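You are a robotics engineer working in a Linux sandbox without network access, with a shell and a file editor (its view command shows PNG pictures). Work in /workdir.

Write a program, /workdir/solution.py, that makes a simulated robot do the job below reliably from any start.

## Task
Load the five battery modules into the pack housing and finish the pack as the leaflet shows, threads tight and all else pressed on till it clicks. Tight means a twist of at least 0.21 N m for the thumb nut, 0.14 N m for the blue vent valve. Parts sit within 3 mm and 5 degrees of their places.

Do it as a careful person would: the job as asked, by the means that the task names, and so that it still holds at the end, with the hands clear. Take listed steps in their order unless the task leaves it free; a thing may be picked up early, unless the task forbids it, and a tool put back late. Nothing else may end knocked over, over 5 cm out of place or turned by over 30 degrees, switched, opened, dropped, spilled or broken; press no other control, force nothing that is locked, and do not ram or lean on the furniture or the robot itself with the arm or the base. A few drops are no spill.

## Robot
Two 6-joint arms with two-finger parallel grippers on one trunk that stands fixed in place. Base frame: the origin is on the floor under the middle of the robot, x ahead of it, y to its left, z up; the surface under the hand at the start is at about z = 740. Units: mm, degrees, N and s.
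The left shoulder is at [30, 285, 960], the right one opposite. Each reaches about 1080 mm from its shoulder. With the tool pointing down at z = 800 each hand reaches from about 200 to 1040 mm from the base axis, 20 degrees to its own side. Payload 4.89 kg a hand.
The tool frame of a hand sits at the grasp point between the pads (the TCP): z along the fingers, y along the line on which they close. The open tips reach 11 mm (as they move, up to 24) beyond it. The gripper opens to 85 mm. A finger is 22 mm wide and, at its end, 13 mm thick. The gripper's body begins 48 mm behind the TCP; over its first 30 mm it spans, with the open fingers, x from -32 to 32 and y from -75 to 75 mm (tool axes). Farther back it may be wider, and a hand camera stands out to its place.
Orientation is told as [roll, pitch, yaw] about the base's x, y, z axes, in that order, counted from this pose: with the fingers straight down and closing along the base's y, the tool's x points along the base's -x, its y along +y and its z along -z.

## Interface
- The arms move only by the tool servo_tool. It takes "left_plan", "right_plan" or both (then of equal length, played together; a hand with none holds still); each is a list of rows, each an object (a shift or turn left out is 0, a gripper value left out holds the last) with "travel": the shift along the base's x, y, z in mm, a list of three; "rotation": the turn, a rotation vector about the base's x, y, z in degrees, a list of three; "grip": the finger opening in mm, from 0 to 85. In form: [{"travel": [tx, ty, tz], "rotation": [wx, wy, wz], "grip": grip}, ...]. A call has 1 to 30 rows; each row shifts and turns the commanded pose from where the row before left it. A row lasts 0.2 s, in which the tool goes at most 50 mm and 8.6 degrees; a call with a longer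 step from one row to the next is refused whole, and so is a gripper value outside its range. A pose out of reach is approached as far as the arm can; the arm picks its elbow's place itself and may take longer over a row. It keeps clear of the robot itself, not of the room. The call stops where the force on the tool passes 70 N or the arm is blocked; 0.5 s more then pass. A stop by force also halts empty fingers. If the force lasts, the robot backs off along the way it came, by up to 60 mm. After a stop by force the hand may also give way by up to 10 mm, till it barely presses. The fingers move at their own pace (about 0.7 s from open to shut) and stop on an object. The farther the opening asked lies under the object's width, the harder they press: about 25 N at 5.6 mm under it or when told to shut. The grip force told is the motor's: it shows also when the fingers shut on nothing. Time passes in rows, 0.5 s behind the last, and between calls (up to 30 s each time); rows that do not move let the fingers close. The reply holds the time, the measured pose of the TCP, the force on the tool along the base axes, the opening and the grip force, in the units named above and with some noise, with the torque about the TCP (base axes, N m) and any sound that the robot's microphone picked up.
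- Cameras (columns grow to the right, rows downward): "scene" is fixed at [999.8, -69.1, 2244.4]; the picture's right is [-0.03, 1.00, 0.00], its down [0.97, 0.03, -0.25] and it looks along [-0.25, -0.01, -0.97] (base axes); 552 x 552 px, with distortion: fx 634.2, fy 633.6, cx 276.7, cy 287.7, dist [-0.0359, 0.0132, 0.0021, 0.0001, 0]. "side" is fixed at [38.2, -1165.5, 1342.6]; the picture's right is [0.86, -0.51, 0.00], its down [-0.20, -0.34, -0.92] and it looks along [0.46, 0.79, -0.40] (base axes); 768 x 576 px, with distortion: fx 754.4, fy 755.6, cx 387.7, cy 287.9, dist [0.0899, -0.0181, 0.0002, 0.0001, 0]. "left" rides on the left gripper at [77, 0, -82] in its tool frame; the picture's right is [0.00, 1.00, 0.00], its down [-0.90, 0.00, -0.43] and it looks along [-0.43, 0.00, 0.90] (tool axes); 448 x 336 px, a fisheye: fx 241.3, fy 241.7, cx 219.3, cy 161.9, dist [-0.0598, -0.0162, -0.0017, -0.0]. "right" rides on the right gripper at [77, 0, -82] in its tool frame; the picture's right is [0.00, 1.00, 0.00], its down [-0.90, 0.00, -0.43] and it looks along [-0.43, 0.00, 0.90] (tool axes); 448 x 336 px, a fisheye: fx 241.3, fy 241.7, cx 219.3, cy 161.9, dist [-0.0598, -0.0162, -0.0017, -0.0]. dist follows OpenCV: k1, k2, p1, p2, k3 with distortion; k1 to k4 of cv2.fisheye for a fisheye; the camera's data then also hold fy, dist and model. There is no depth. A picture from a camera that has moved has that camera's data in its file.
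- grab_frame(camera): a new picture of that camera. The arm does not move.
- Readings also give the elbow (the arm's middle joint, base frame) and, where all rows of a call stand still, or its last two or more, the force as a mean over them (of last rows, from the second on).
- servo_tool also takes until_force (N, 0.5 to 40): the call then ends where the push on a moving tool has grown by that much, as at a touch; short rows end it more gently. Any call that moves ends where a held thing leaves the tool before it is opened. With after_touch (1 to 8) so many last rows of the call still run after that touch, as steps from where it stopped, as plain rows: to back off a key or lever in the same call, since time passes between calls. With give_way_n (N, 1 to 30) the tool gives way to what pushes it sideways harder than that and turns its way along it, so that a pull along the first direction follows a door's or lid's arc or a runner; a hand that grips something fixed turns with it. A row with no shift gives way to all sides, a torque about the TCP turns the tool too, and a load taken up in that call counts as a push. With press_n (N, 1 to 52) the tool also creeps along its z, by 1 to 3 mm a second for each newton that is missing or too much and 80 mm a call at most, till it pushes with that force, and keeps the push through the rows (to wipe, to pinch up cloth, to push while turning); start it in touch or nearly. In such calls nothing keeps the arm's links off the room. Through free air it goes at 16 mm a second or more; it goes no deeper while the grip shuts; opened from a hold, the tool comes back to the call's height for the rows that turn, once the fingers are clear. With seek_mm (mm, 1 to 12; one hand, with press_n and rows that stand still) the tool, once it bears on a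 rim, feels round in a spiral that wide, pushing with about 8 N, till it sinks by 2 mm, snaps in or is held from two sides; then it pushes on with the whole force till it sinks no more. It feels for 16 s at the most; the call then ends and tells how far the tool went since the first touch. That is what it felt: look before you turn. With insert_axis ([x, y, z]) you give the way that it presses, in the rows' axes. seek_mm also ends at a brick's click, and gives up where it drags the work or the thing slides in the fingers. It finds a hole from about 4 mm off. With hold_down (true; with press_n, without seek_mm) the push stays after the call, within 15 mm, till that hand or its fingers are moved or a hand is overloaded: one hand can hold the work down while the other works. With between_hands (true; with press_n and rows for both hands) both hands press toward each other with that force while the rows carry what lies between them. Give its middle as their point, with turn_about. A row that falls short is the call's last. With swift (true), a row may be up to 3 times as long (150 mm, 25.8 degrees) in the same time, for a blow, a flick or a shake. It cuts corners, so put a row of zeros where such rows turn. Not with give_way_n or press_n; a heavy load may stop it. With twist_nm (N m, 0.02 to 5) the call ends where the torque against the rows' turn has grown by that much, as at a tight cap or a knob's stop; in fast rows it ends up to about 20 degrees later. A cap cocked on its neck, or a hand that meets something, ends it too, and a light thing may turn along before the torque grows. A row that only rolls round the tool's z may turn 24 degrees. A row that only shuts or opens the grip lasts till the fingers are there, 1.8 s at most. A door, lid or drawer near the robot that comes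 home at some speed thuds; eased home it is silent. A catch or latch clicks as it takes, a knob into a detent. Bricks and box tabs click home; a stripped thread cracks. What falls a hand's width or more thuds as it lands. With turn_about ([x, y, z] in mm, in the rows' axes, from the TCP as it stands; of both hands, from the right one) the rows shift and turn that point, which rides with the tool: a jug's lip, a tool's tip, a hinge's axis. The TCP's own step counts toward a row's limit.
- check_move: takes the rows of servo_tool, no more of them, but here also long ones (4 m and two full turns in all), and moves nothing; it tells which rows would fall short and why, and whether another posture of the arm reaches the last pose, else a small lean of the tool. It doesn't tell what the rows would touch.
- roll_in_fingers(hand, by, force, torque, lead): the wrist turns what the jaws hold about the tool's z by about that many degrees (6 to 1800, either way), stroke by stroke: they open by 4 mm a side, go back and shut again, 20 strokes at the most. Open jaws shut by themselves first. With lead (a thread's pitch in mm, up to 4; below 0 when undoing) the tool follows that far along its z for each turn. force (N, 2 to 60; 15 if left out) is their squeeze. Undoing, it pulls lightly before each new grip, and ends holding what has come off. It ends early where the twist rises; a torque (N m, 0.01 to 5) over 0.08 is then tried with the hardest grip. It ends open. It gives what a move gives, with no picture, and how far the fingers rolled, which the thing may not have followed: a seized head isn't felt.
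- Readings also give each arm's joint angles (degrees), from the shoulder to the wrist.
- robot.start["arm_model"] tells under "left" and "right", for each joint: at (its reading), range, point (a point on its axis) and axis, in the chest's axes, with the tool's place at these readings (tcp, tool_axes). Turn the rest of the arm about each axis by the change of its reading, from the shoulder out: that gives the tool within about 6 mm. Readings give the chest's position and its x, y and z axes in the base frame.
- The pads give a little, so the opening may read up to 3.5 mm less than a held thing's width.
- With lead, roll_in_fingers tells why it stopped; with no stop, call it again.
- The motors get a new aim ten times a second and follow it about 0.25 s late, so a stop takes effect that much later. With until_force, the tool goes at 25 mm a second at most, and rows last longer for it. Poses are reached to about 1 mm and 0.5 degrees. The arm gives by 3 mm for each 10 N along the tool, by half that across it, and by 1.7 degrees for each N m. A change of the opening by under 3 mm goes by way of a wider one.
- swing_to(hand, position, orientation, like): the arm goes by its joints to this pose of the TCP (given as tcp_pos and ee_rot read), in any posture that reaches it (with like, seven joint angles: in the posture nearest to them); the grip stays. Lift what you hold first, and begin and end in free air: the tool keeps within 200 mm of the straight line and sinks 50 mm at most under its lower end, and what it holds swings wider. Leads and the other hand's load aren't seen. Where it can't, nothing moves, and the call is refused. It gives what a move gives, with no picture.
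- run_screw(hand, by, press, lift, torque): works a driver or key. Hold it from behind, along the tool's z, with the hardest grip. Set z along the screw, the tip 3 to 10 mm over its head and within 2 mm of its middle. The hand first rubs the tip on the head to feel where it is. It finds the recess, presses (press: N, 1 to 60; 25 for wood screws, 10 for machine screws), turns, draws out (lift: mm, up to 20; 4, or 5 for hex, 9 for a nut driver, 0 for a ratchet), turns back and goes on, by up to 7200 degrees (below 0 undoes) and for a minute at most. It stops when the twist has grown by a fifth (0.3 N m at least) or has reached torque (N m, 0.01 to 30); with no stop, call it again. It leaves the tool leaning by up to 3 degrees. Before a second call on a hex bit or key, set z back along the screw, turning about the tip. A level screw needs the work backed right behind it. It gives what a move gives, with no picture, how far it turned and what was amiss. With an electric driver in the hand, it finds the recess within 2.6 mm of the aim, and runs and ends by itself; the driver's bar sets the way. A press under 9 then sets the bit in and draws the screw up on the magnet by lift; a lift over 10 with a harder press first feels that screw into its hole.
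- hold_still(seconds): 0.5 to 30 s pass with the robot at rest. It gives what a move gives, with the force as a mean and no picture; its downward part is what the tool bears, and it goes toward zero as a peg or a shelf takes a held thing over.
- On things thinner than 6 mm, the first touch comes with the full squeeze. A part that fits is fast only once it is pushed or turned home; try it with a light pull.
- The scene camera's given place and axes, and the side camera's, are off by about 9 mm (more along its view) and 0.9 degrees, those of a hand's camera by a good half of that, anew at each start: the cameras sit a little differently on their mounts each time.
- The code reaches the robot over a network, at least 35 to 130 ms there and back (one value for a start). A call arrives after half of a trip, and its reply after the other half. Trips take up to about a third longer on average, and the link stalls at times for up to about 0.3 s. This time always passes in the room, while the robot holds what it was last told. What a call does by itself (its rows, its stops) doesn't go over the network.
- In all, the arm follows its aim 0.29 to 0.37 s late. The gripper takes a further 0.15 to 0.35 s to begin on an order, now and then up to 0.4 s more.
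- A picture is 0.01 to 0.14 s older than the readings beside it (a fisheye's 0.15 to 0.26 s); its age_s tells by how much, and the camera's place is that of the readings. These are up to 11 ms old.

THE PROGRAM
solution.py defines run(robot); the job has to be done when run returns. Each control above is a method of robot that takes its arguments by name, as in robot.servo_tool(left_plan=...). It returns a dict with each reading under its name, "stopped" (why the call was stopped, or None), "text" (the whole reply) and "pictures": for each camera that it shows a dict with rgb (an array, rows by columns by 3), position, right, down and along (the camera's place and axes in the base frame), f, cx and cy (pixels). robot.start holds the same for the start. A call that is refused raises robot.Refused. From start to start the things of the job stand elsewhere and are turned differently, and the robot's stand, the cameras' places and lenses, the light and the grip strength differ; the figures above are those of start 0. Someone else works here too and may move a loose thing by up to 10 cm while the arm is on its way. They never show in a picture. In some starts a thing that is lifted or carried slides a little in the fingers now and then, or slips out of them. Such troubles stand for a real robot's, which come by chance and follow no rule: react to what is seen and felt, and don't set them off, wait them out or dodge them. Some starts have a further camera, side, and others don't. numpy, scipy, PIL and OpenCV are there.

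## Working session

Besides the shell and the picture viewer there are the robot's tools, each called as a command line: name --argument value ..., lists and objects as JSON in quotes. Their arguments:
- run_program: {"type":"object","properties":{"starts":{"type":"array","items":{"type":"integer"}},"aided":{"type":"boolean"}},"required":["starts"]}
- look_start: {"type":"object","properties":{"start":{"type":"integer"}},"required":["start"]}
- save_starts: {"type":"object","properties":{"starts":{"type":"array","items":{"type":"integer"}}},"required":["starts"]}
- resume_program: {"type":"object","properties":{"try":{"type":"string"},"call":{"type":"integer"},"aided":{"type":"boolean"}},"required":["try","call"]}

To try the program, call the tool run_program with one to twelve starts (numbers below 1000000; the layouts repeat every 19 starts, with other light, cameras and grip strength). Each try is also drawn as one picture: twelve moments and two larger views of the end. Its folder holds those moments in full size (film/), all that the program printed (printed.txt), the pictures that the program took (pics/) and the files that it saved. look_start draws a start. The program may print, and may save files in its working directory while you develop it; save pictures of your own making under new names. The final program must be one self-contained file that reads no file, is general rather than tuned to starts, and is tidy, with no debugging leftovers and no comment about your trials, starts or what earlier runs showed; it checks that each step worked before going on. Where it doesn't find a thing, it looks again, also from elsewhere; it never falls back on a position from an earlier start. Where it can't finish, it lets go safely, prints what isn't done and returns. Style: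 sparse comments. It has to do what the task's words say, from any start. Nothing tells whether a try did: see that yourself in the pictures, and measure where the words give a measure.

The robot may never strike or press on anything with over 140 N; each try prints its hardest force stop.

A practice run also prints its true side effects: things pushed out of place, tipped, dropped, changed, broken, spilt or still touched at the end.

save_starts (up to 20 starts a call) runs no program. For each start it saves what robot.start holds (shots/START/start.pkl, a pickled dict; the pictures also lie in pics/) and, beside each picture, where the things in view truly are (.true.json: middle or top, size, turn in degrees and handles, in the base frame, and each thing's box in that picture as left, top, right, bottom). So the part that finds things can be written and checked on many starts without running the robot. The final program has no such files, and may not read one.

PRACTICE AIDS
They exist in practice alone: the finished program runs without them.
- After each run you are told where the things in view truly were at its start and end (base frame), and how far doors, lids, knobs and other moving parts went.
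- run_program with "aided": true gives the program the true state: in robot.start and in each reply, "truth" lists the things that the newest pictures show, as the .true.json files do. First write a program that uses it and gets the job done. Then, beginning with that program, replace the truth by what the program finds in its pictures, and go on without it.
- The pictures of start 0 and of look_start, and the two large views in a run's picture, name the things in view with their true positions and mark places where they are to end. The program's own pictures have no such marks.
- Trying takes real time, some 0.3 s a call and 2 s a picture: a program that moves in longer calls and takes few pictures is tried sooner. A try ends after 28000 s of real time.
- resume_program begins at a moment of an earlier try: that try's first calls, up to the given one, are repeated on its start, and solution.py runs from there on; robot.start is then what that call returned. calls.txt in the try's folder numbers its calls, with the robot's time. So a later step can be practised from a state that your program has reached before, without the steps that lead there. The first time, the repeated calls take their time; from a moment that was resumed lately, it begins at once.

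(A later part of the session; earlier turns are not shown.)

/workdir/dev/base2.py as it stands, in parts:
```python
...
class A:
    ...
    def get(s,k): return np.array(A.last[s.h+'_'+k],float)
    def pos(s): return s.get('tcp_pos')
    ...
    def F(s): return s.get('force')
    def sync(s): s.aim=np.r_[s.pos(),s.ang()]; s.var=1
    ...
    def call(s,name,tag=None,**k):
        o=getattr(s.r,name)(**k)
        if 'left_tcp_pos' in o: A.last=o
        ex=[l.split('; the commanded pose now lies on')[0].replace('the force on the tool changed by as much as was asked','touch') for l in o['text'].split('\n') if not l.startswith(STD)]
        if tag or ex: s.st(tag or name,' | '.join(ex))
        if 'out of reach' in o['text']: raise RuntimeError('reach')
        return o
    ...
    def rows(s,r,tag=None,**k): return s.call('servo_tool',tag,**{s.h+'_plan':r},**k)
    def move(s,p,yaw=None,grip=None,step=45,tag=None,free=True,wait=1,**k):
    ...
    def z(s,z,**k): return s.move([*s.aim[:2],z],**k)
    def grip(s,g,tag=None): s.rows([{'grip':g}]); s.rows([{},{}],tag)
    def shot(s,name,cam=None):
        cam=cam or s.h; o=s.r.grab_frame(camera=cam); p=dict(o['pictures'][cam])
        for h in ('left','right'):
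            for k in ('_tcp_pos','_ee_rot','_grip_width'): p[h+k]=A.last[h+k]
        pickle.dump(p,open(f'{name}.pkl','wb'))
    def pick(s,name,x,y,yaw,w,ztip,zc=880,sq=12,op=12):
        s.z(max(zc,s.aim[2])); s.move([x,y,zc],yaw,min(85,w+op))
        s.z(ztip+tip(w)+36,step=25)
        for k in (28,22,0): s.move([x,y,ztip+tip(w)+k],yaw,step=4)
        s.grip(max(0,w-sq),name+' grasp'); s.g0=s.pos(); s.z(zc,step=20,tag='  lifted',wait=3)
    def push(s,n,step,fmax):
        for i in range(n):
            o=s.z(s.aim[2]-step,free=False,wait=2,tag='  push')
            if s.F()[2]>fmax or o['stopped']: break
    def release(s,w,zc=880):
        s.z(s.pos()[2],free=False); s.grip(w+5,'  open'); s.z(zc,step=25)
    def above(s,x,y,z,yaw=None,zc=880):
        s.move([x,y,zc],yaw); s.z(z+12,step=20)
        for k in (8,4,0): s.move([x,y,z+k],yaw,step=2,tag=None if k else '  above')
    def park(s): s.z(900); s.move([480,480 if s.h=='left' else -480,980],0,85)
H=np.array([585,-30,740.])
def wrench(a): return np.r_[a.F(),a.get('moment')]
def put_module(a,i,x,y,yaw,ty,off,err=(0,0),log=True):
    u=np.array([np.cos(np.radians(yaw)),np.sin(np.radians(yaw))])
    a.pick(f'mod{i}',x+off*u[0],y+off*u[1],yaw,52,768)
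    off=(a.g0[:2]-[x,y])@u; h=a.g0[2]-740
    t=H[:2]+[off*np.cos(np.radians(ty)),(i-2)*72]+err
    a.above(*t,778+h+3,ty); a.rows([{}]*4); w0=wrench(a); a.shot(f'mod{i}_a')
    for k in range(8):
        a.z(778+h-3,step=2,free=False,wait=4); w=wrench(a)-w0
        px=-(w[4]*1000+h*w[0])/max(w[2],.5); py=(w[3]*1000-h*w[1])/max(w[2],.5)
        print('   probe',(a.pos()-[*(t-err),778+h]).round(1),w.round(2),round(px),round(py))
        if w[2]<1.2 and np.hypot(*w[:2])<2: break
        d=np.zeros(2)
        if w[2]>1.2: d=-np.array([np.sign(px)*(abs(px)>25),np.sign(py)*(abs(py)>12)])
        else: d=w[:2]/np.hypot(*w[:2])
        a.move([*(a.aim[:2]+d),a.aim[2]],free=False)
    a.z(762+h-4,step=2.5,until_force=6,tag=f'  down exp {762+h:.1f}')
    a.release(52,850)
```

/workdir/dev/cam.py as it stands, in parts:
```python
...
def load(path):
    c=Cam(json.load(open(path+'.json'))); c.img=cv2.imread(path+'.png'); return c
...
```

View /workdir/pics/a.png

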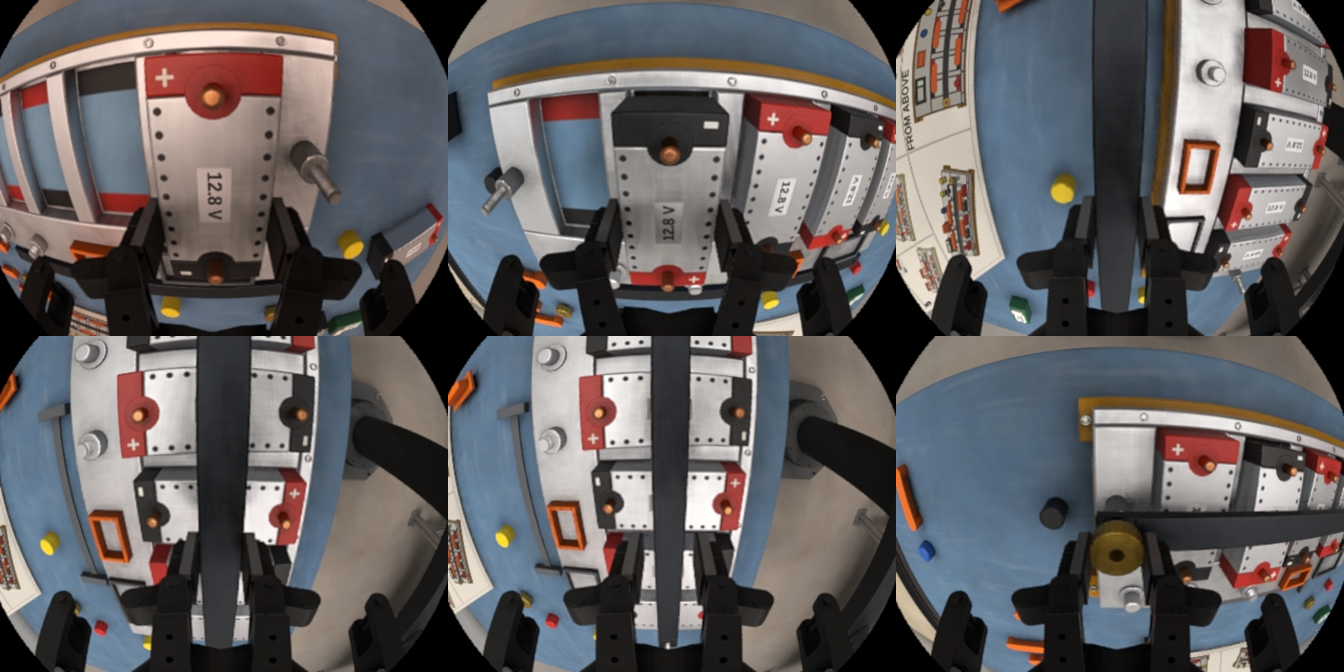

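```bash
cd /workdir/dev; python - <<'EOF'
s=open('base2.py').read()
s=s[:s.index('def wrench')]
s+='''def wrench(a): return np.r_[a.F(),a.get('moment')]
def put_module(a,i,x,y,yaw,ty,off,err=(0,0)):
    u=np.array([np.cos(np.radians(yaw)),np.sin(np.radians(yaw))])
    a.pick(f'mod{i}',x+off*u[0],y+off*u[1],yaw,52,768)
    off=(a.g0[:2]-[x,y])@u; h=a.g0[2]-740
    t=H[:2]+[off*np.cos(np.radians(ty)),(i-2)*72]+err
    a.above(*t,778+h+3,ty); a.rows([{}]*4); w0=wrench(a)
    for dx in (0,0,-.9,.9,-1.8,1.8):
        if dx or a.aim[2]<778+h: a.z(778+h+3,free=False); a.move([t[0]+dx,t[1],778+h+2],step=1)
        a.z(778+h-3,step=1.5,free=False,wait=4); w=wrench(a)-w0
        print('   probe',(a.pos()-[*(t-err),778+h]).round(1),w.round(2))
        if w[2]<1.5: break
    a.z(762+h-4,step=2.5,until_force=6,tag=f'  down exp {762+h:.1f}')
    a.release(52,850)
def truth(a,word):
    o=a.r.grab_frame(camera=a.h)
    print('   truth',[(t.get('middle'),t.get('turn',t.get('turned'))) if 0 else {k:v for k,v in t.items() if k not in('name','box','size','boxes','handles')} for t in o.get('truth',[]) if word in str(t)])
def snap(a,name,x,y,yaw,w,ztip,tx,ty,tyaw,ztop,hpart,z0=740):
    a.pick(name,x,y,yaw,w,ztip); a.shot(name+'_g'); h=a.g0[2]-z0
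    u=np.array([np.cos(np.radians(yaw)),np.sin(np.radians(yaw))]); off=(a.g0[:2]-[x,y])@u
    t=H[:2]+[tx,ty]+off*np.array([np.cos(np.radians(tyaw)),np.sin(np.radians(tyaw))])
    a.above(*t,740+ztop+h+3,tyaw,890); a.shot(name+'_a'); print('  TCP over bottom',h)
    a.z(740+ztop+h-26,step=2.5,until_force=3,tag='  down'); a.push(9,1.5,14); a.shot(name+'_b'); z=a.pos()[2]-h+hpart
    a.release(w,z+35); a.move([*(H[:2]+[tx,ty]),z+35],grip=0); a.grip(0); a.z(z+16,step=2.5,until_force=3,tag='  top'); a.push(14,2,42); a.z(z+40,free=False); a.grip(40); a.z(890); a.shot(name+'_c')
def screw(a,name,x,y,w,tx,ty,ztop,torque,n):
    a.pick(name,x,y,0,w,748); h=a.g0[2]-740
    t=H[:2]+[tx,ty]+[a.g0[0]-x,0]; a.above(*t,740+ztop+h+3,0,890); print('  TCP over bottom',h)
    a.z(740+ztop+h-16,step=2.5,until_force=3,tag='  down'); a.push(3,1,3)
    for k in range(n):
        o=a.call('roll_in_fingers','  roll',hand=a.h,by=360 if k==0 else 1440,force=15,torque=torque,lead=1.25); print('   t',o['t'],a.get('joint angles')[6]); truth(a,'thumb'); a.shot(f'{name}_{k}')
        if 'tight' in o['text'] or 'twist' in o['text']: break
    a.sync(); a.grip(w+10); a.z(890)
def safe(f,a,*k,**kw):
    try: f(a,*k,**kw)
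    except Exception as e: print('FAILED',repr(e)); a.sync(); a.grip(60); a.z(900)
'''
open('base2.py','w').write(s)
EOF
cat base2.py > ../solution.py; cat >> ../solution.py <<'EOF'
import os
def run(robot):
    L=A(robot,'left'); R=A(robot,'right'); n=int(os.getcwd().split('start')[-1].split('/')[0]); print(os.getcwd())
    if n==0:
        L.park()
        put_module(R,1,681.05,-379.84,95,0,0); put_module(R,0,529,-403,93,0,18)
        safe(snap,R,'link',773.65,-323.6,89.9,22,749,-45,-108,90,75,20)
        safe(snap,R,'black',607.7,-285.9,0,23.6,750,45,-144,0,75,22)
    elif n==19:
        L.park()
        safe(snap,R,'yellow',813.06,49.86,0,24.4,750,99,-125,0,57.5,22.5)
        safe(snap,R,'plug',852.9,-164.3,21.7,12.7,766,99,35,90,52,45.3)
        R.park()
        safe(snap,L,'ctl',944,356.5,82,33.7,756,99,135,90,45,32.2)
    else:
        L.park()
        safe(screw,R,'valve',682.65,-509.9,28,99,-50,63,.17,3)
        R.pick('bar',756.6,-3,90.55,24,754); h=R.g0[2]-752
        R.above(585,-30,829+h+3,90); R.z(799+h-4,step=2.5,until_force=6,tag=f'  down {799+h}'); R.release(24)
        safe(screw,R,'nut',864.3,-279.6,30,0,-198,89,.26,5)
EOF
```

```text
(no output)
```

run_program --starts '[0,19,38]' --aided true

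```text
start 0: the program ran to its end; ended at 196 s after 136 calls; force stops 0; side effects: none; picture: runs/012_start0/film.png
truly, at the start (base frame, mm): small battery module middle [608.0, 323.0, 766.0], turned 19.0 degrees; small battery module middle [941.0, 261.0, 766.0], turned 90.0 degrees; small battery module middle [714.0, 360.0, 766.0], turned -163.0 degrees; small battery module middle [529.0, -403.0, 766.0], turned 3.0 degrees; small battery module middle [681.0, -380.0, 766.0], turned -175.0 degrees; black clamp bar middle [757.0, -3.0, 757.0], turned -89.0 degrees; thumb nut middle [837.0, 191.0, 749.0], turned 87.0 degrees; thumb nut middle [864.0, -280.0, 749.0], turned 38.0 degrees; orange busbar link middle [595.0, -512.0, 750.0], turned 4.0 degrees; orange busbar link middle [774.0, -323.0, 750.0], turned 90.0 degrees; orange busbar link middle [942.0, -354.0, 750.0], turned 105.0 degrees; orange busbar link middle [883.0, -381.0, 750.0], turned 101.0 degrees; red pole cover middle [797.0, 241.0, 751.0], turned 113.0 degrees; black pole cover middle [608.0, -286.0, 751.0], turned -19.0 degrees; yellow coolant cap middle [702.0, 257.0, 751.0], turned 168.0 degrees; yellow coolant cap middle [813.0, 50.0, 751.0], turned 19.0 degrees
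truly, at the end (base frame, mm): small battery module middle [608.0, 323.0, 766.0], turned 19.0 degrees; small battery module middle [941.0, 261.0, 766.0], turned 90.0 degrees; small battery module middle [714.0, 360.0, 766.0], turned -163.0 degrees; small battery module middle [585.0, -174.0, 788.0], turned -90.0 degrees; small battery module middle [585.0, -102.0, 789.0], turned 90.0 degrees; black clamp bar middle [757.0, -3.0, 757.0], turned -89.0 degrees; thumb nut middle [837.0, 191.0, 749.0], turned 87.0 degrees; thumb nut middle [864.0, -280.0, 749.0], turned 38.0 degrees; orange busbar link middle [595.0, -512.0, 750.0], turned 4.0 degrees; orange busbar link middle [697.0, -331.0, 750.0], turned 119.0 degrees; orange busbar link middle [942.0, -354.0, 750.0], turned 105.0 degrees; orange busbar link middle [883.0, -381.0, 750.0], turned 101.0 degrees; red pole cover middle [797.0, 241.0, 751.0], turned 113.0 degrees; black pole cover middle [630.0, -174.0, 814.0], turned -21.0 degrees; yellow coolant cap middle [702.0, 257.0, 751.0], turned 168.0 degrees; yellow coolant cap middle [813.0, 50.0, 751.0], turned 19.0 degrees
.7 -138.3 825.6 R -0.1 0.1 90.1 F -4.1 -5.1 25.0 M 0.0 0.15 0.0 g 0.0 14.9 
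  push 539.7 -138.3 825.6 R -0.1 0.1 90.1 F -3.7 -6.3 25.7 M 0.0 0.15 0.03 g 0.0 15.6 
  push 539.7 -138.3 825.6 R -0.2 0.1 90.1 F -5.4 -5.8 31.9 M 0.0 0.15 0.0 g 0.0 15.1 
  push 539.7 -138.3 825.6 R -0.2 0.1 90.1 F -7.1 -7.1 36.5 M 0.01 0.22 0.01 g 0.0 15.1 
  push 539.7 -138.3 825.6 R -0.2 0.1 90.1 F -7.0 -7.0 42.5 M -0.04 0.23 -0.03 g 0.0 15.3 
black grasp 607.6 -284.8 774.7 R 0.1 -0.2 0.0 F 1.3 -0.2 0.3 M 0.0 0.03 -0.01 g 24.1 25.1 
  lifted 607.3 -287.6 879.7 R 0.1 0.1 0.0 F 0.2 0.4 -1.0 M 0.01 0.0 0.02 g 24.1 24.9 
  above 629.5 -173.5 851.9 R 0.1 0.1 0.0 F -0.1 0.2 -0.1 M -0.01 -0.01 -0.01 g 24.1 24.3 
  TCP over bottom 34.700000000000045
  down 629.6 -174.0 837.2 R -0.1 0.1 0.0 F -0.4 -1.0 -0.1 M -0.08 -0.03 -0.01 g 24.1 24.6 heard: snap | stopped in row 10 (right hand): touch
  push 629.6 -174.0 837.2 R -0.1 0.1 0.0 F 0.2 -0.5 3.3 M -0.14 0.03 0.01 g 24.1 24.6 
  push 629.6 -174.0 837.2 R 0.0 0.1 0.0 F -1.3 -0.2 4.9 M -0.08 0.02 0.01 g 24.1 24.5 
  push 629.6 -174.0 837.2 R 0.0 0.1 -0.1 F -3.0 -1.2 10.4 M -0.07 0.06 -0.02 g 24.1 24.9 
  push 629.6 -174.0 837.2 R 0.1 0.0 -0.1 F -2.8 -1.0 10.7 M -0.04 0.06 0.0 g 24.1 24.9 
  push 629.9 -173.9 836.2 R 0.1 0.0 0.0 F -3.3 -1.2 12.7 M -0.02 0.06 -0.01 g 24.1 24.5 
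  push 630.3 -173.9 834.5 R 0.1 -0.1 0.0 F -3.3 -2.3 14.5 M -0.04 0.05 0.02 g 24.1 24.4 
  open 629.3 -174.0 834.7 R -0.3 -0.1 0.0 F -0.3 0.0 -0.2 M 0.02 0.04 0.01 g 27.9 0.1 
  top 629.6 -173.8 848.6 R -0.3 -0.1 0.0 F -0.1 0.7 0.8 M 0.01 0.02 -0.01 g 0.0 19.4 stopped in row 6 (right hand): touch
  push 629.5 -173.8 848.6 R -0.3 -0.1 0.0 F -1.5 -0.6 3.7 M 0.01 0.06 0.03 g 0.0 14.2 
  push 629.6 -173.8 848.5 R -0.3 -0.1 0.0 F -2.6 -1.1 9.1 M -0.02 0.09 0.03 g 0.0 14.7 
  push 629.5 -173.7 848.5 R -0.4 -0.1 0.1 F -4.3 -3.0 14.0 M -0.04 0.1 0.04 g 0.0 15.0 
  push 629.6 -173.6 848.5 R -0.4 -0.2 0.0 F -4.4 -4.4 18.5 M -0.05 0.14 -0.02 g 0.0 15.0 
  push 629.7 -173.6 848.4 R -0.3 -0.2 0.0 F -5.5 -2.4 23.7 M -0.01 0.12 -0.01 g 0.0 15.8 
  push 629.8 -173.6 848.4 R -0.3 -0.2 0.0 F -6.0 -2.2 26.7 M -0.02 0.22 0.02 g 0.0 14.8 
  push 629.9 -173.6 848.4 R -0.3 -0.2 0.0 F -7.3 -2.4 30.9 M -0.06 0.27 0.03 g 0.0 15.1 
  push 630.1 -173.5 848.3 R -0.3 -0.3 0.0 F -8.8 -2.0 36.3 M -0.03 0.3 -0.03 g 0.0 15.3 
  push 630.3 -173.5 848.2 R -0.3 -0.3 0.0 F -8.5 -2.4 38.8 M -0.01 0.3 0.03 g 0.0 15.1 
  push 630.5 -173.5 848.2 R -0.3 -0.3 0.0 F -10.7 -3.6 42.4 M -0.02 0.32 0.02 g 0.0 15.2

start 19: the simulator could not run this start; take another

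start 38: the program ran to its end; ended at 403 s after 79 calls; force stops 0; side effects: none; picture: runs/012_start38/film.png
truly, at the start (base frame, mm): small battery module middle [608.0, 323.0, 766.0], turned 19.0 degrees; small battery module middle [941.0, 261.0, 766.0], turned 90.0 degrees; small battery module middle [714.0, 360.0, 766.0], turned -163.0 degrees; small battery module middle [529.0, -403.0, 766.0], turned 3.0 degrees; small battery module middle [681.0, -380.0, 766.0], turned -175.0 degrees; black clamp bar middle [757.0, -3.0, 757.0], turned -89.0 degrees; thumb nut middle [837.0, 191.0, 749.0], turned 87.0 degrees; thumb nut middle [864.0, -280.0, 749.0], turned 38.0 degrees; orange busbar link middle [595.0, -512.0, 750.0], turned 4.0 degrees; orange busbar link middle [774.0, -323.0, 750.0], turned 90.0 degrees; orange busbar link middle [942.0, -354.0, 750.0], turned 105.0 degrees; orange busbar link middle [883.0, -381.0, 750.0], turned 101.0 degrees; red pole cover middle [797.0, 241.0, 751.0], turned 113.0 degrees; black pole cover middle [608.0, -286.0, 751.0], turned -19.0 degrees; yellow coolant cap middle [702.0, 257.0, 751.0], turned 168.0 degrees; yellow coolant cap middle [813.0, 50.0, 751.0], turned 19.0 degrees
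truly, at the end (base frame, mm): small battery module middle [608.0, 323.0, 766.0], turned 19.0 degrees; small battery module middle [941.0, 261.0, 766.0], turned 90.0 degrees; small battery module middle [714.0, 360.0, 766.0], turned -163.0 degrees; small battery module middle [529.0, -403.0, 766.0], turned 3.0 degrees; small battery module middle [681.0, -380.0, 766.0], turned -175.0 degrees; black clamp bar middle [585.0, -31.0, 805.0], turned -90.0 degrees; thumb nut middle [837.0, 191.0, 749.0], turned 87.0 degrees; thumb nut middle [585.0, -228.0, 819.0], turned 167.0 degrees; orange busbar link middle [595.0, -512.0, 750.0], turned 4.0 degrees; orange busbar link middle [774.0, -323.0, 750.0], turned 90.0 degrees; orange busbar link middle [942.0, -354.0, 750.0], turned 105.0 degrees; orange busbar link middle [883.0, -381.0, 750.0], turned 101.0 degrees; red pole cover middle [797.0, 241.0, 751.0], turned 113.0 degrees; black pole cover middle [608.0, -286.0, 751.0], turned -19.0 degrees; yellow coolant cap middle [702.0, 257.0, 751.0], turned 168.0 degrees; yellow coolant cap middle [813.0, 50.0, 751.0], turned 19.0 degrees
yaw': 38.0, 'tilt': 0, 'foot_top_z': [740.0, 759.0]}]
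bar grasp 755.8 -2.6 778.7 R 0.0 -0.1 90.5 F -0.1 0.0 0.5 M -0.01 -0.02 0.03 g 23.8 37.3 
  lifted 756.3 -2.3 880.0 R 0.0 0.0 90.5 F -0.6 0.1 -3.5 M 0.0 -0.03 -0.01 g 23.8 36.9 
  above 585.1 -30.0 859.0 R 0.1 0.3 90.0 F 0.4 -0.4 -2.2 M -0.04 0.0 0.02 g 23.8 36.6 
  down 825.7 585.4 -30.2 829.5 R 0.1 -0.1 90.0 F 0.2 -0.5 -2.4 M -0.08 -0.01 0.01 g 23.8 36.5 stopped in row 16 (right hand): touch
  open 585.4 -30.2 829.7 R 0.1 -0.2 90.0 F -1.0 0.6 0.0 M 0.03 -0.03 0.03 g 29.7 0.1 
nut grasp 863.9 -279.1 772.5 R -0.2 0.0 0.0 F -0.3 0.9 -0.1 M -0.01 -0.01 -0.02 g 29.4 36.4 
  lifted 863.6 -279.5 879.2 R -0.2 0.0 0.0 F 0.0 -0.3 -0.9 M -0.04 -0.01 0.01 g 29.4 36.7 
  above 584.2 -227.6 863.6 R -0.2 0.0 0.0 F 0.6 -0.1 -0.5 M 0.02 -0.05 0.01 g 29.4 36.9 
  TCP over bottom 32.5
  down 584.5 -227.8 852.1 R -0.3 0.0 0.0 F -0.7 0.1 0.3 M -0.04 0.03 -0.05 g 29.4 36.9 stopped in row 8 (right hand): touch
  push 584.5 -227.8 852.1 R -0.3 0.0 0.0 F -1.8 -0.3 2.6 M -0.03 0.07 0.0 g 29.4 36.7 
  push 584.5 -227.8 852.1 R -0.3 -0.1 0.0 F -0.8 0.3 5.1 M -0.01 0.02 -0.03 g 29.4 36.7 
  roll 585.0 -227.8 851.7 R -0.2 -0.5 0.2 F 0.3 0.3 0.3 M 0.03 0.02 -0.01 g 44.8 0.0 fingers rolled: 360.0 | strokes: 4
   t 217.7 6.1
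   truth [{'centre': [837.0, 191.0, 749.0], 'yaw': 87.0, 'tilt': 0, 'foot_top_z': [740.0, 759.0]}, {'centre': [585.0, -228.0, 828.0], 'yaw': 40.0, 'tilt': 0, 'foot_top_z': [818.0, 837.0]}]
  roll 585.0 -227.9 849.3 R -0.2 0.1 -138.9 F 0.3 0.5 -0.6 M -0.01 0.03 0.0 g 44.4 0.1 fingers rolled: 1040.0 | strokes: 7
   t 285.6 145.1
   truth [{'centre': [837.0, 191.0, 749.0], 'yaw': 87.0, 'tilt': 0, 'foot_top_z': [740.0, 759.0]}, {'centre': [585.0, -228.0, 824.0], 'yaw': 85.0, 'tilt': 0, 'foot_top_z': [815.0, 834.0]}]
  roll 584.7 -228.3 845.3 R 0.0 1.0 -149.1 F 0.6 -0.3 0.4 M 0.0 0.04 0.01 g 44.4 0.2 fingers rolled: 910.0 | strokes: 6
   t 350.6 155.1
   truth [{'centre': [837.0, 191.0, 749.0], 'yaw': 87.0, 'tilt': 0, 'foot_top_z': [740.0, 759.0]}, {'centre': [585.0, -228.0, 821.0], 'yaw': -105.0, 'tilt': 0, 'foot_top_z': [811.0, 830.0]}]
  roll 584.9 -228.3 844.9 R 0.6 -0.3 3.4 F -0.5 0.5 -0.4 M 0.04 0.0 0.0 g 44.4 0.0 fingers rolled: 433.0 | strokes: 5 | stopped: the twist at the wrist rose to the torque asked for
   t 399.1 2.6
   truth [{'centre': [837.0, 191.0, 749.0], 'yaw': 87.0, 'tilt': 0, 'foot_top_z': [740.0, 759.0]}, {'centre': [585.0, -228.0, 819.0], 'yaw': 167.0, 'tilt': 0, 'foot_top_z': [810.0, 829.0]}]
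```

```bash
cd /workdir; ls runs
```

```text
002_start0
003_start0
004_start0
005_start0
006_start0
007_start0
008_start0
009_start0
010_start0
011_start0
012_start0
012_start38
```

```bash
cd /workdir; head -22 runs/012_start0/printed.txt | cut -c1-200; echo; head -18 runs/012_start38/printed.txt | cut -c1-260; tail -7 runs/012_start38/calls.txt; grep -n roll runs/012_start38/calls.txt; python -c "
import json;print(json.load(open('shots/0/pics/000_scene.true.json')))" | cut -c1-700
```

```text
/workdir/runs/012_start0
mod1 grasp 682.0 -381.0 788.1 R 0.0 0.0 94.8 F -0.9 0.6 0.0 M -0.17 0.03 -0.12 g 52.2 25.3 
  lifted 681.0 -381.2 878.7 R 0.0 0.0 94.8 F -0.3 0.5 -4.8 M -0.01 0.01 -0.02 g 52.2 24.7 
  above 584.6 -102.5 830.0 R -0.2 -0.1 -0.3 F -0.1 -0.3 -4.0 M -0.01 0.0 -0.02 g 52.2 24.8 
   probe [ 0.2 -0.5 -2.7] [ 0.   -0.4   0.1  -0.03 -0.04 -0.01]
  down exp 810.1 584.0 -101.7 810.1 R -0.2 0.2 -0.3 F -0.2 -0.4 -3.4 M 0.05 -0.13 0.03 g 52.2 24.6 stopped in row 8 (right hand): touch
  open 584.0 -101.7 810.1 R -0.2 0.1 -0.3 F 0.2 -0.5 -0.5 M 0.0 0.0 0.0 g 57.5 0.0 
mod0 grasp 527.8 -384.1 787.9 R -0.1 0.2 92.9 F 0.8 -0.6 0.2 M -0.21 -0.07 0.08 g 52.1 24.7 
  lifted 526.5 -385.5 880.8 R 0.0 -0.2 92.9 F -1.0 0.0 -5.1 M 0.11 0.0 -0.02 g 52.1 25.2 
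  above 603.8 -173.9 828.3 R -0.1 0.2 -0.3 F 0.4 -0.4 -5.7 M -0.02 -0.07 -0.04 g 52.1 24.7 
   probe [ 0.1  0.  -2.6] [-1.5  -0.2   0.2   0.02 -0.04  0.03]
  down exp 809.9 604.0 -174.4 809.9 R -0.1 0.3 -0.3 F -0.5 0.7 -1.7 M -0.06 0.13 -0.08 g 52.1 24.6 stopped in row 8 (right hand): touch
  open 604.0 -174.4 809.9 R -0.1 0.2 -0.3 F -0.4 1.1 -0.5 M 0.0 -0.01 -0.03 g 57.8 0.1 
link grasp 774.1 -324.0 773.8 R 0.3 0.1 90.1 F 0.3 -0.1 0.7 M 0.01 -0.01 -0.01 g 9.7 0.0 
  lifted 773.9 -323.7 879.6 R 0.1 0.1 90.1 F 0.7 -0.6 0.4 M 0.0 0.0 -0.02 g 9.7 0.0 
  above 540.6 -138.6 850.8 R 0.1 0.1 90.1 F -0.6 0.4 -0.3 M -0.02 -0.03 -0.01 g 9.7 0.1 
  TCP over bottom 33.799999999999955
  down 539.4 -138.2 826.1 R 0.1 0.1 90.1 F 0.2 0.1 1.2 M 0.03 -0.02 -0.01 g 9.7 0.1 stopped in row 14 (right hand): touch
  push 539.3 -138.2 826.1 R 0.0 0.1 90.1 F 0.6 0.0 2.4 M 0.02 -0.01 -0.01 g 9.3 0.0 
  push 539.3 -138.3 826.0 R 0.0 0.1 90.1 F -1.4 -0.6 6.9 M 0.05 0.03 0.0 g 9.3 0.0 
  push 539.3 -138.3 826.0 R 0.0 0.1 90.1 F -3.1 -1.3 9.6 M 0.02 0.01 -0.03 g 9.3 0.0 
  push 539.4 -138.2 826.0 R 0.0 0.1 90.1 F -2.7 -1.6 14.8 M 0.01 0.08 0.03 g 9.6 0.1 

/workdir/runs/012_start38
valve grasp 682.5 -511.0 772.2 R 0.2 -0.1 0.0 F -0.3 0.1 0.4 M -0.01 -0.05 -0.01 g 27.4 36.5 
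  lifted 681.5 -508.1 880.1 R 0.1 0.2 0.0 F -0.2 0.5 -0.1 M 0.01 0.0 0.0 g 27.4 37.1 
  above 683.5 -80.0 839.2 R 0.1 0.2 0.0 F -0.4 -0.1 0.5 M 0.01 0.04 0.0 g 27.4 37.2 
  TCP over bottom 32.200000000000045
  down 683.4 -80.0 829.9 R 0.1 -0.2 0.0 F 0.2 -0.4 0.1 M 0.02 -0.01 0.0 g 27.4 36.4 stopped in row 7 (right hand): touch
  push 683.4 -80.0 829.9 R 0.1 -0.1 0.0 F -3.0 0.1 2.1 M -0.07 0.08 -0.06 g 27.4 36.6 
  push 683.4 -80.0 829.9 R 0.1 -0.2 0.0 F -1.3 -1.1 4.4 M -0.03 0.03 -0.02 g 27.4 36.5 
  roll 683.9 -80.0 828.7 R -0.1 -0.1 0.2 F -0.7 -0.4 -0.1 M 0.01 0.0 -0.01 g 41.9 0.2 fingers rolled: 360.0 | strokes: 4
   t 61.9 17.5
   truth [{'centre': [837.0, 191.0, 749.0], 'yaw': 87.0, 'tilt': 0, 'foot_top_z': [740.0, 759.0]}, {'centre': [864.0, -280.0, 749.0], 'yaw': 38.0, 'tilt': 0, 'foot_top_z': [740.0, 759.0]}]
  roll 683.7 -79.8 826.7 R -0.3 -0.1 0.9 F 0.3 -0.7 0.3 M -0.01 0.0 -0.01 g 40.9 0.0 fingers rolled: 692.0 | strokes: 7 | stopped: the twist at the wrist rose to the torque asked for
   t 123.2 17.0
   truth [{'centre': [837.0, 191.0, 749.0], 'yaw': 87.0, 'tilt': 0, 'foot_top_z': [740.0, 759.0]}, {'centre': [864.0, -280.0, 749.0], 'yaw': 38.0, 'tilt': 0, 'foot_top_z': [740.0, 759.0]}]
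bar grasp 755.8 -2.6 778.7 R 0.0 -0.1 90.5 F -0.1 0.0 0.5 M -0.01 -0.02 0.03 g 23.8 37.3 
  lifted 756.3 -2.3 880.0 R 0.0 0.0 90.5 F -0.6 0.1 -3.5 M 0.0 -0.03 -0.01 g 23.8 36.9 
  above 585.1 -30.0 859.0 R 0.1 0.3 90.0 F 0.4 -0.4 -2.2 M -0.04 0.0 0.02 g 23.8 36.6 
  down 825.7 585.4 -30.2 829.5 R 0.1 -0.1 90.0 F 0.2 -0.5 -2.4 M -0.08 -0.01 0.01 g 23.8 36.5 stopped in row 16 (right hand): touch
73 350.7 s grab_frame
74 399.1 s roll_in_fingers
75 399.2 s grab_frame
76 399.3 s grab_frame
77 400.6 s servo_tool
78 401.7 s servo_tool
79 403.1 s servo_tool
20:20 61.9 s roll_in_fingers
23:23 123.2 s roll_in_fingers
65:65 217.7 s roll_in_fingers
68:68 285.6 s roll_in_fingers
71:71 350.6 s roll_in_fingers
74:74 399.1 s roll_in_fingers
{'time_s': 0.0, 'things': [{'name': 'small battery module', 'centre': [608.0, 323.0, 766.0], 'size': [52.0, 120.0, 53.0], 'yaw': 19.0, 'tilt': 0, 'foot_top_z': [740.0, 793.0], 'box': [421, 272, 479, 310]}, {'name': 'small battery module', 'centre': [941.0, 261.0, 766.0], 'size': [52.0, 120.0, 53.0], 'yaw': 90.0, 'tilt': 0, 'foot_top_z': [740.0, 793.0], 'box': [415, 405, 444, 459]}, {'name': 'small battery module', 'centre': [714.0, 360.0, 766.0], 'size': [52.0, 120.0, 53.0], 'yaw': -163.0, 'tilt': 0, 'foot_top_z': [740.0, 793.0], 'box': [438, 317, 498, 353]}, {'name': 'small battery module', 'centre': [529.0, -403.0, 766.0], 'size': [52.0, 120.0, 53.0], 'yaw': 3.0, 'tilt': 0, 'foot_top_z': [
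```

```bash
cd /workdir/dev; python - <<'EOF'
s=open('base2.py').read()
s=s.replace("a.push(9,1.5,14)","a.push(8,2,12)").replace("a.push(14,2,42)","a.push(6,4,38)")
s+='''def fastscrew(a,name,x,y,w,tx,ty,ztop,torque):
    a.pick(name,x,y,0,w,748); h=a.g0[2]-740
    t=H[:2]+[tx,ty]+[a.g0[0]-x,0]; a.above(*t,740+ztop+h+3,150,890); print('  TCP over bottom',h)
    a.z(740+ztop+h-16,step=2.5,until_force=3,tag='  down'); a.push(1,1,3)
    for k in range(12):
        o=a.rows([{'rotation':[0,0,-20],'travel':[0,0,-1.25/18]}]*15,'  turn',twist_nm=.1); print('   t',o['t'],a.get('joint angles')[6])
        if o['stopped']: break
        a.rows([{'grip':w+8}]); a.rows([{'rotation':[0,0,20]}]*15); a.rows([{'grip':w-12}])
    truth(a,'thumb')
    for k in range(14):
        a.rows([{'rotation':[0,0,-3]},{},{},{}],'  tighten')
    truth(a,'thumb')
    a.sync(); a.grip(w+10); a.z(890)
'''
open('base2.py','w').write(s)
EOF
cat base2.py > ../solution.py; cat >> ../solution.py <<'EOF'
import os
def run(robot):
    L=A(robot,'left'); R=A(robot,'right'); n=int(os.getcwd().split('start')[-1].split('/')[0]); print(os.getcwd()); t0=time.time()
    L.park()
    if n==0:
        put_module(R,1,681.05,-379.84,95,0,0); put_module(R,0,529,-403,93,0,18)
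        safe(snap,R,'link',595,-512,4,22,749,-45,-108,90,75,20)
    elif n==57:
        safe(snap,R,'yellow',813.06,49.86,0,24.4,750,99,-125,0,57.5,22.5)
        safe(snap,R,'plug',852.9,-164.3,21.7,12.7,766,99,35,90,52,45.3)
        R.park()
        safe(snap,L,'ctl',944,356.5,82,33.7,756,99,135,90,45,32.2)
    elif n==38:
        R.pick('bar',756.6,-3,90.55,24,754); h=R.g0[2]-752
        R.above(585,-30,829+h+3,90); R.z(799+h-4,step=2.5,until_force=9,tag=f'  down {799+h}'); R.release(24)
        safe(fastscrew,R,'nut',864.3,-279.6,30,0,-198,89,.26)
    else:
        safe(fastscrew,R,'valve',682.65,-509.9,28,99,-50,63,.17)
    print('real',t0,time.time())
EOF
```

```text
(no output)
```

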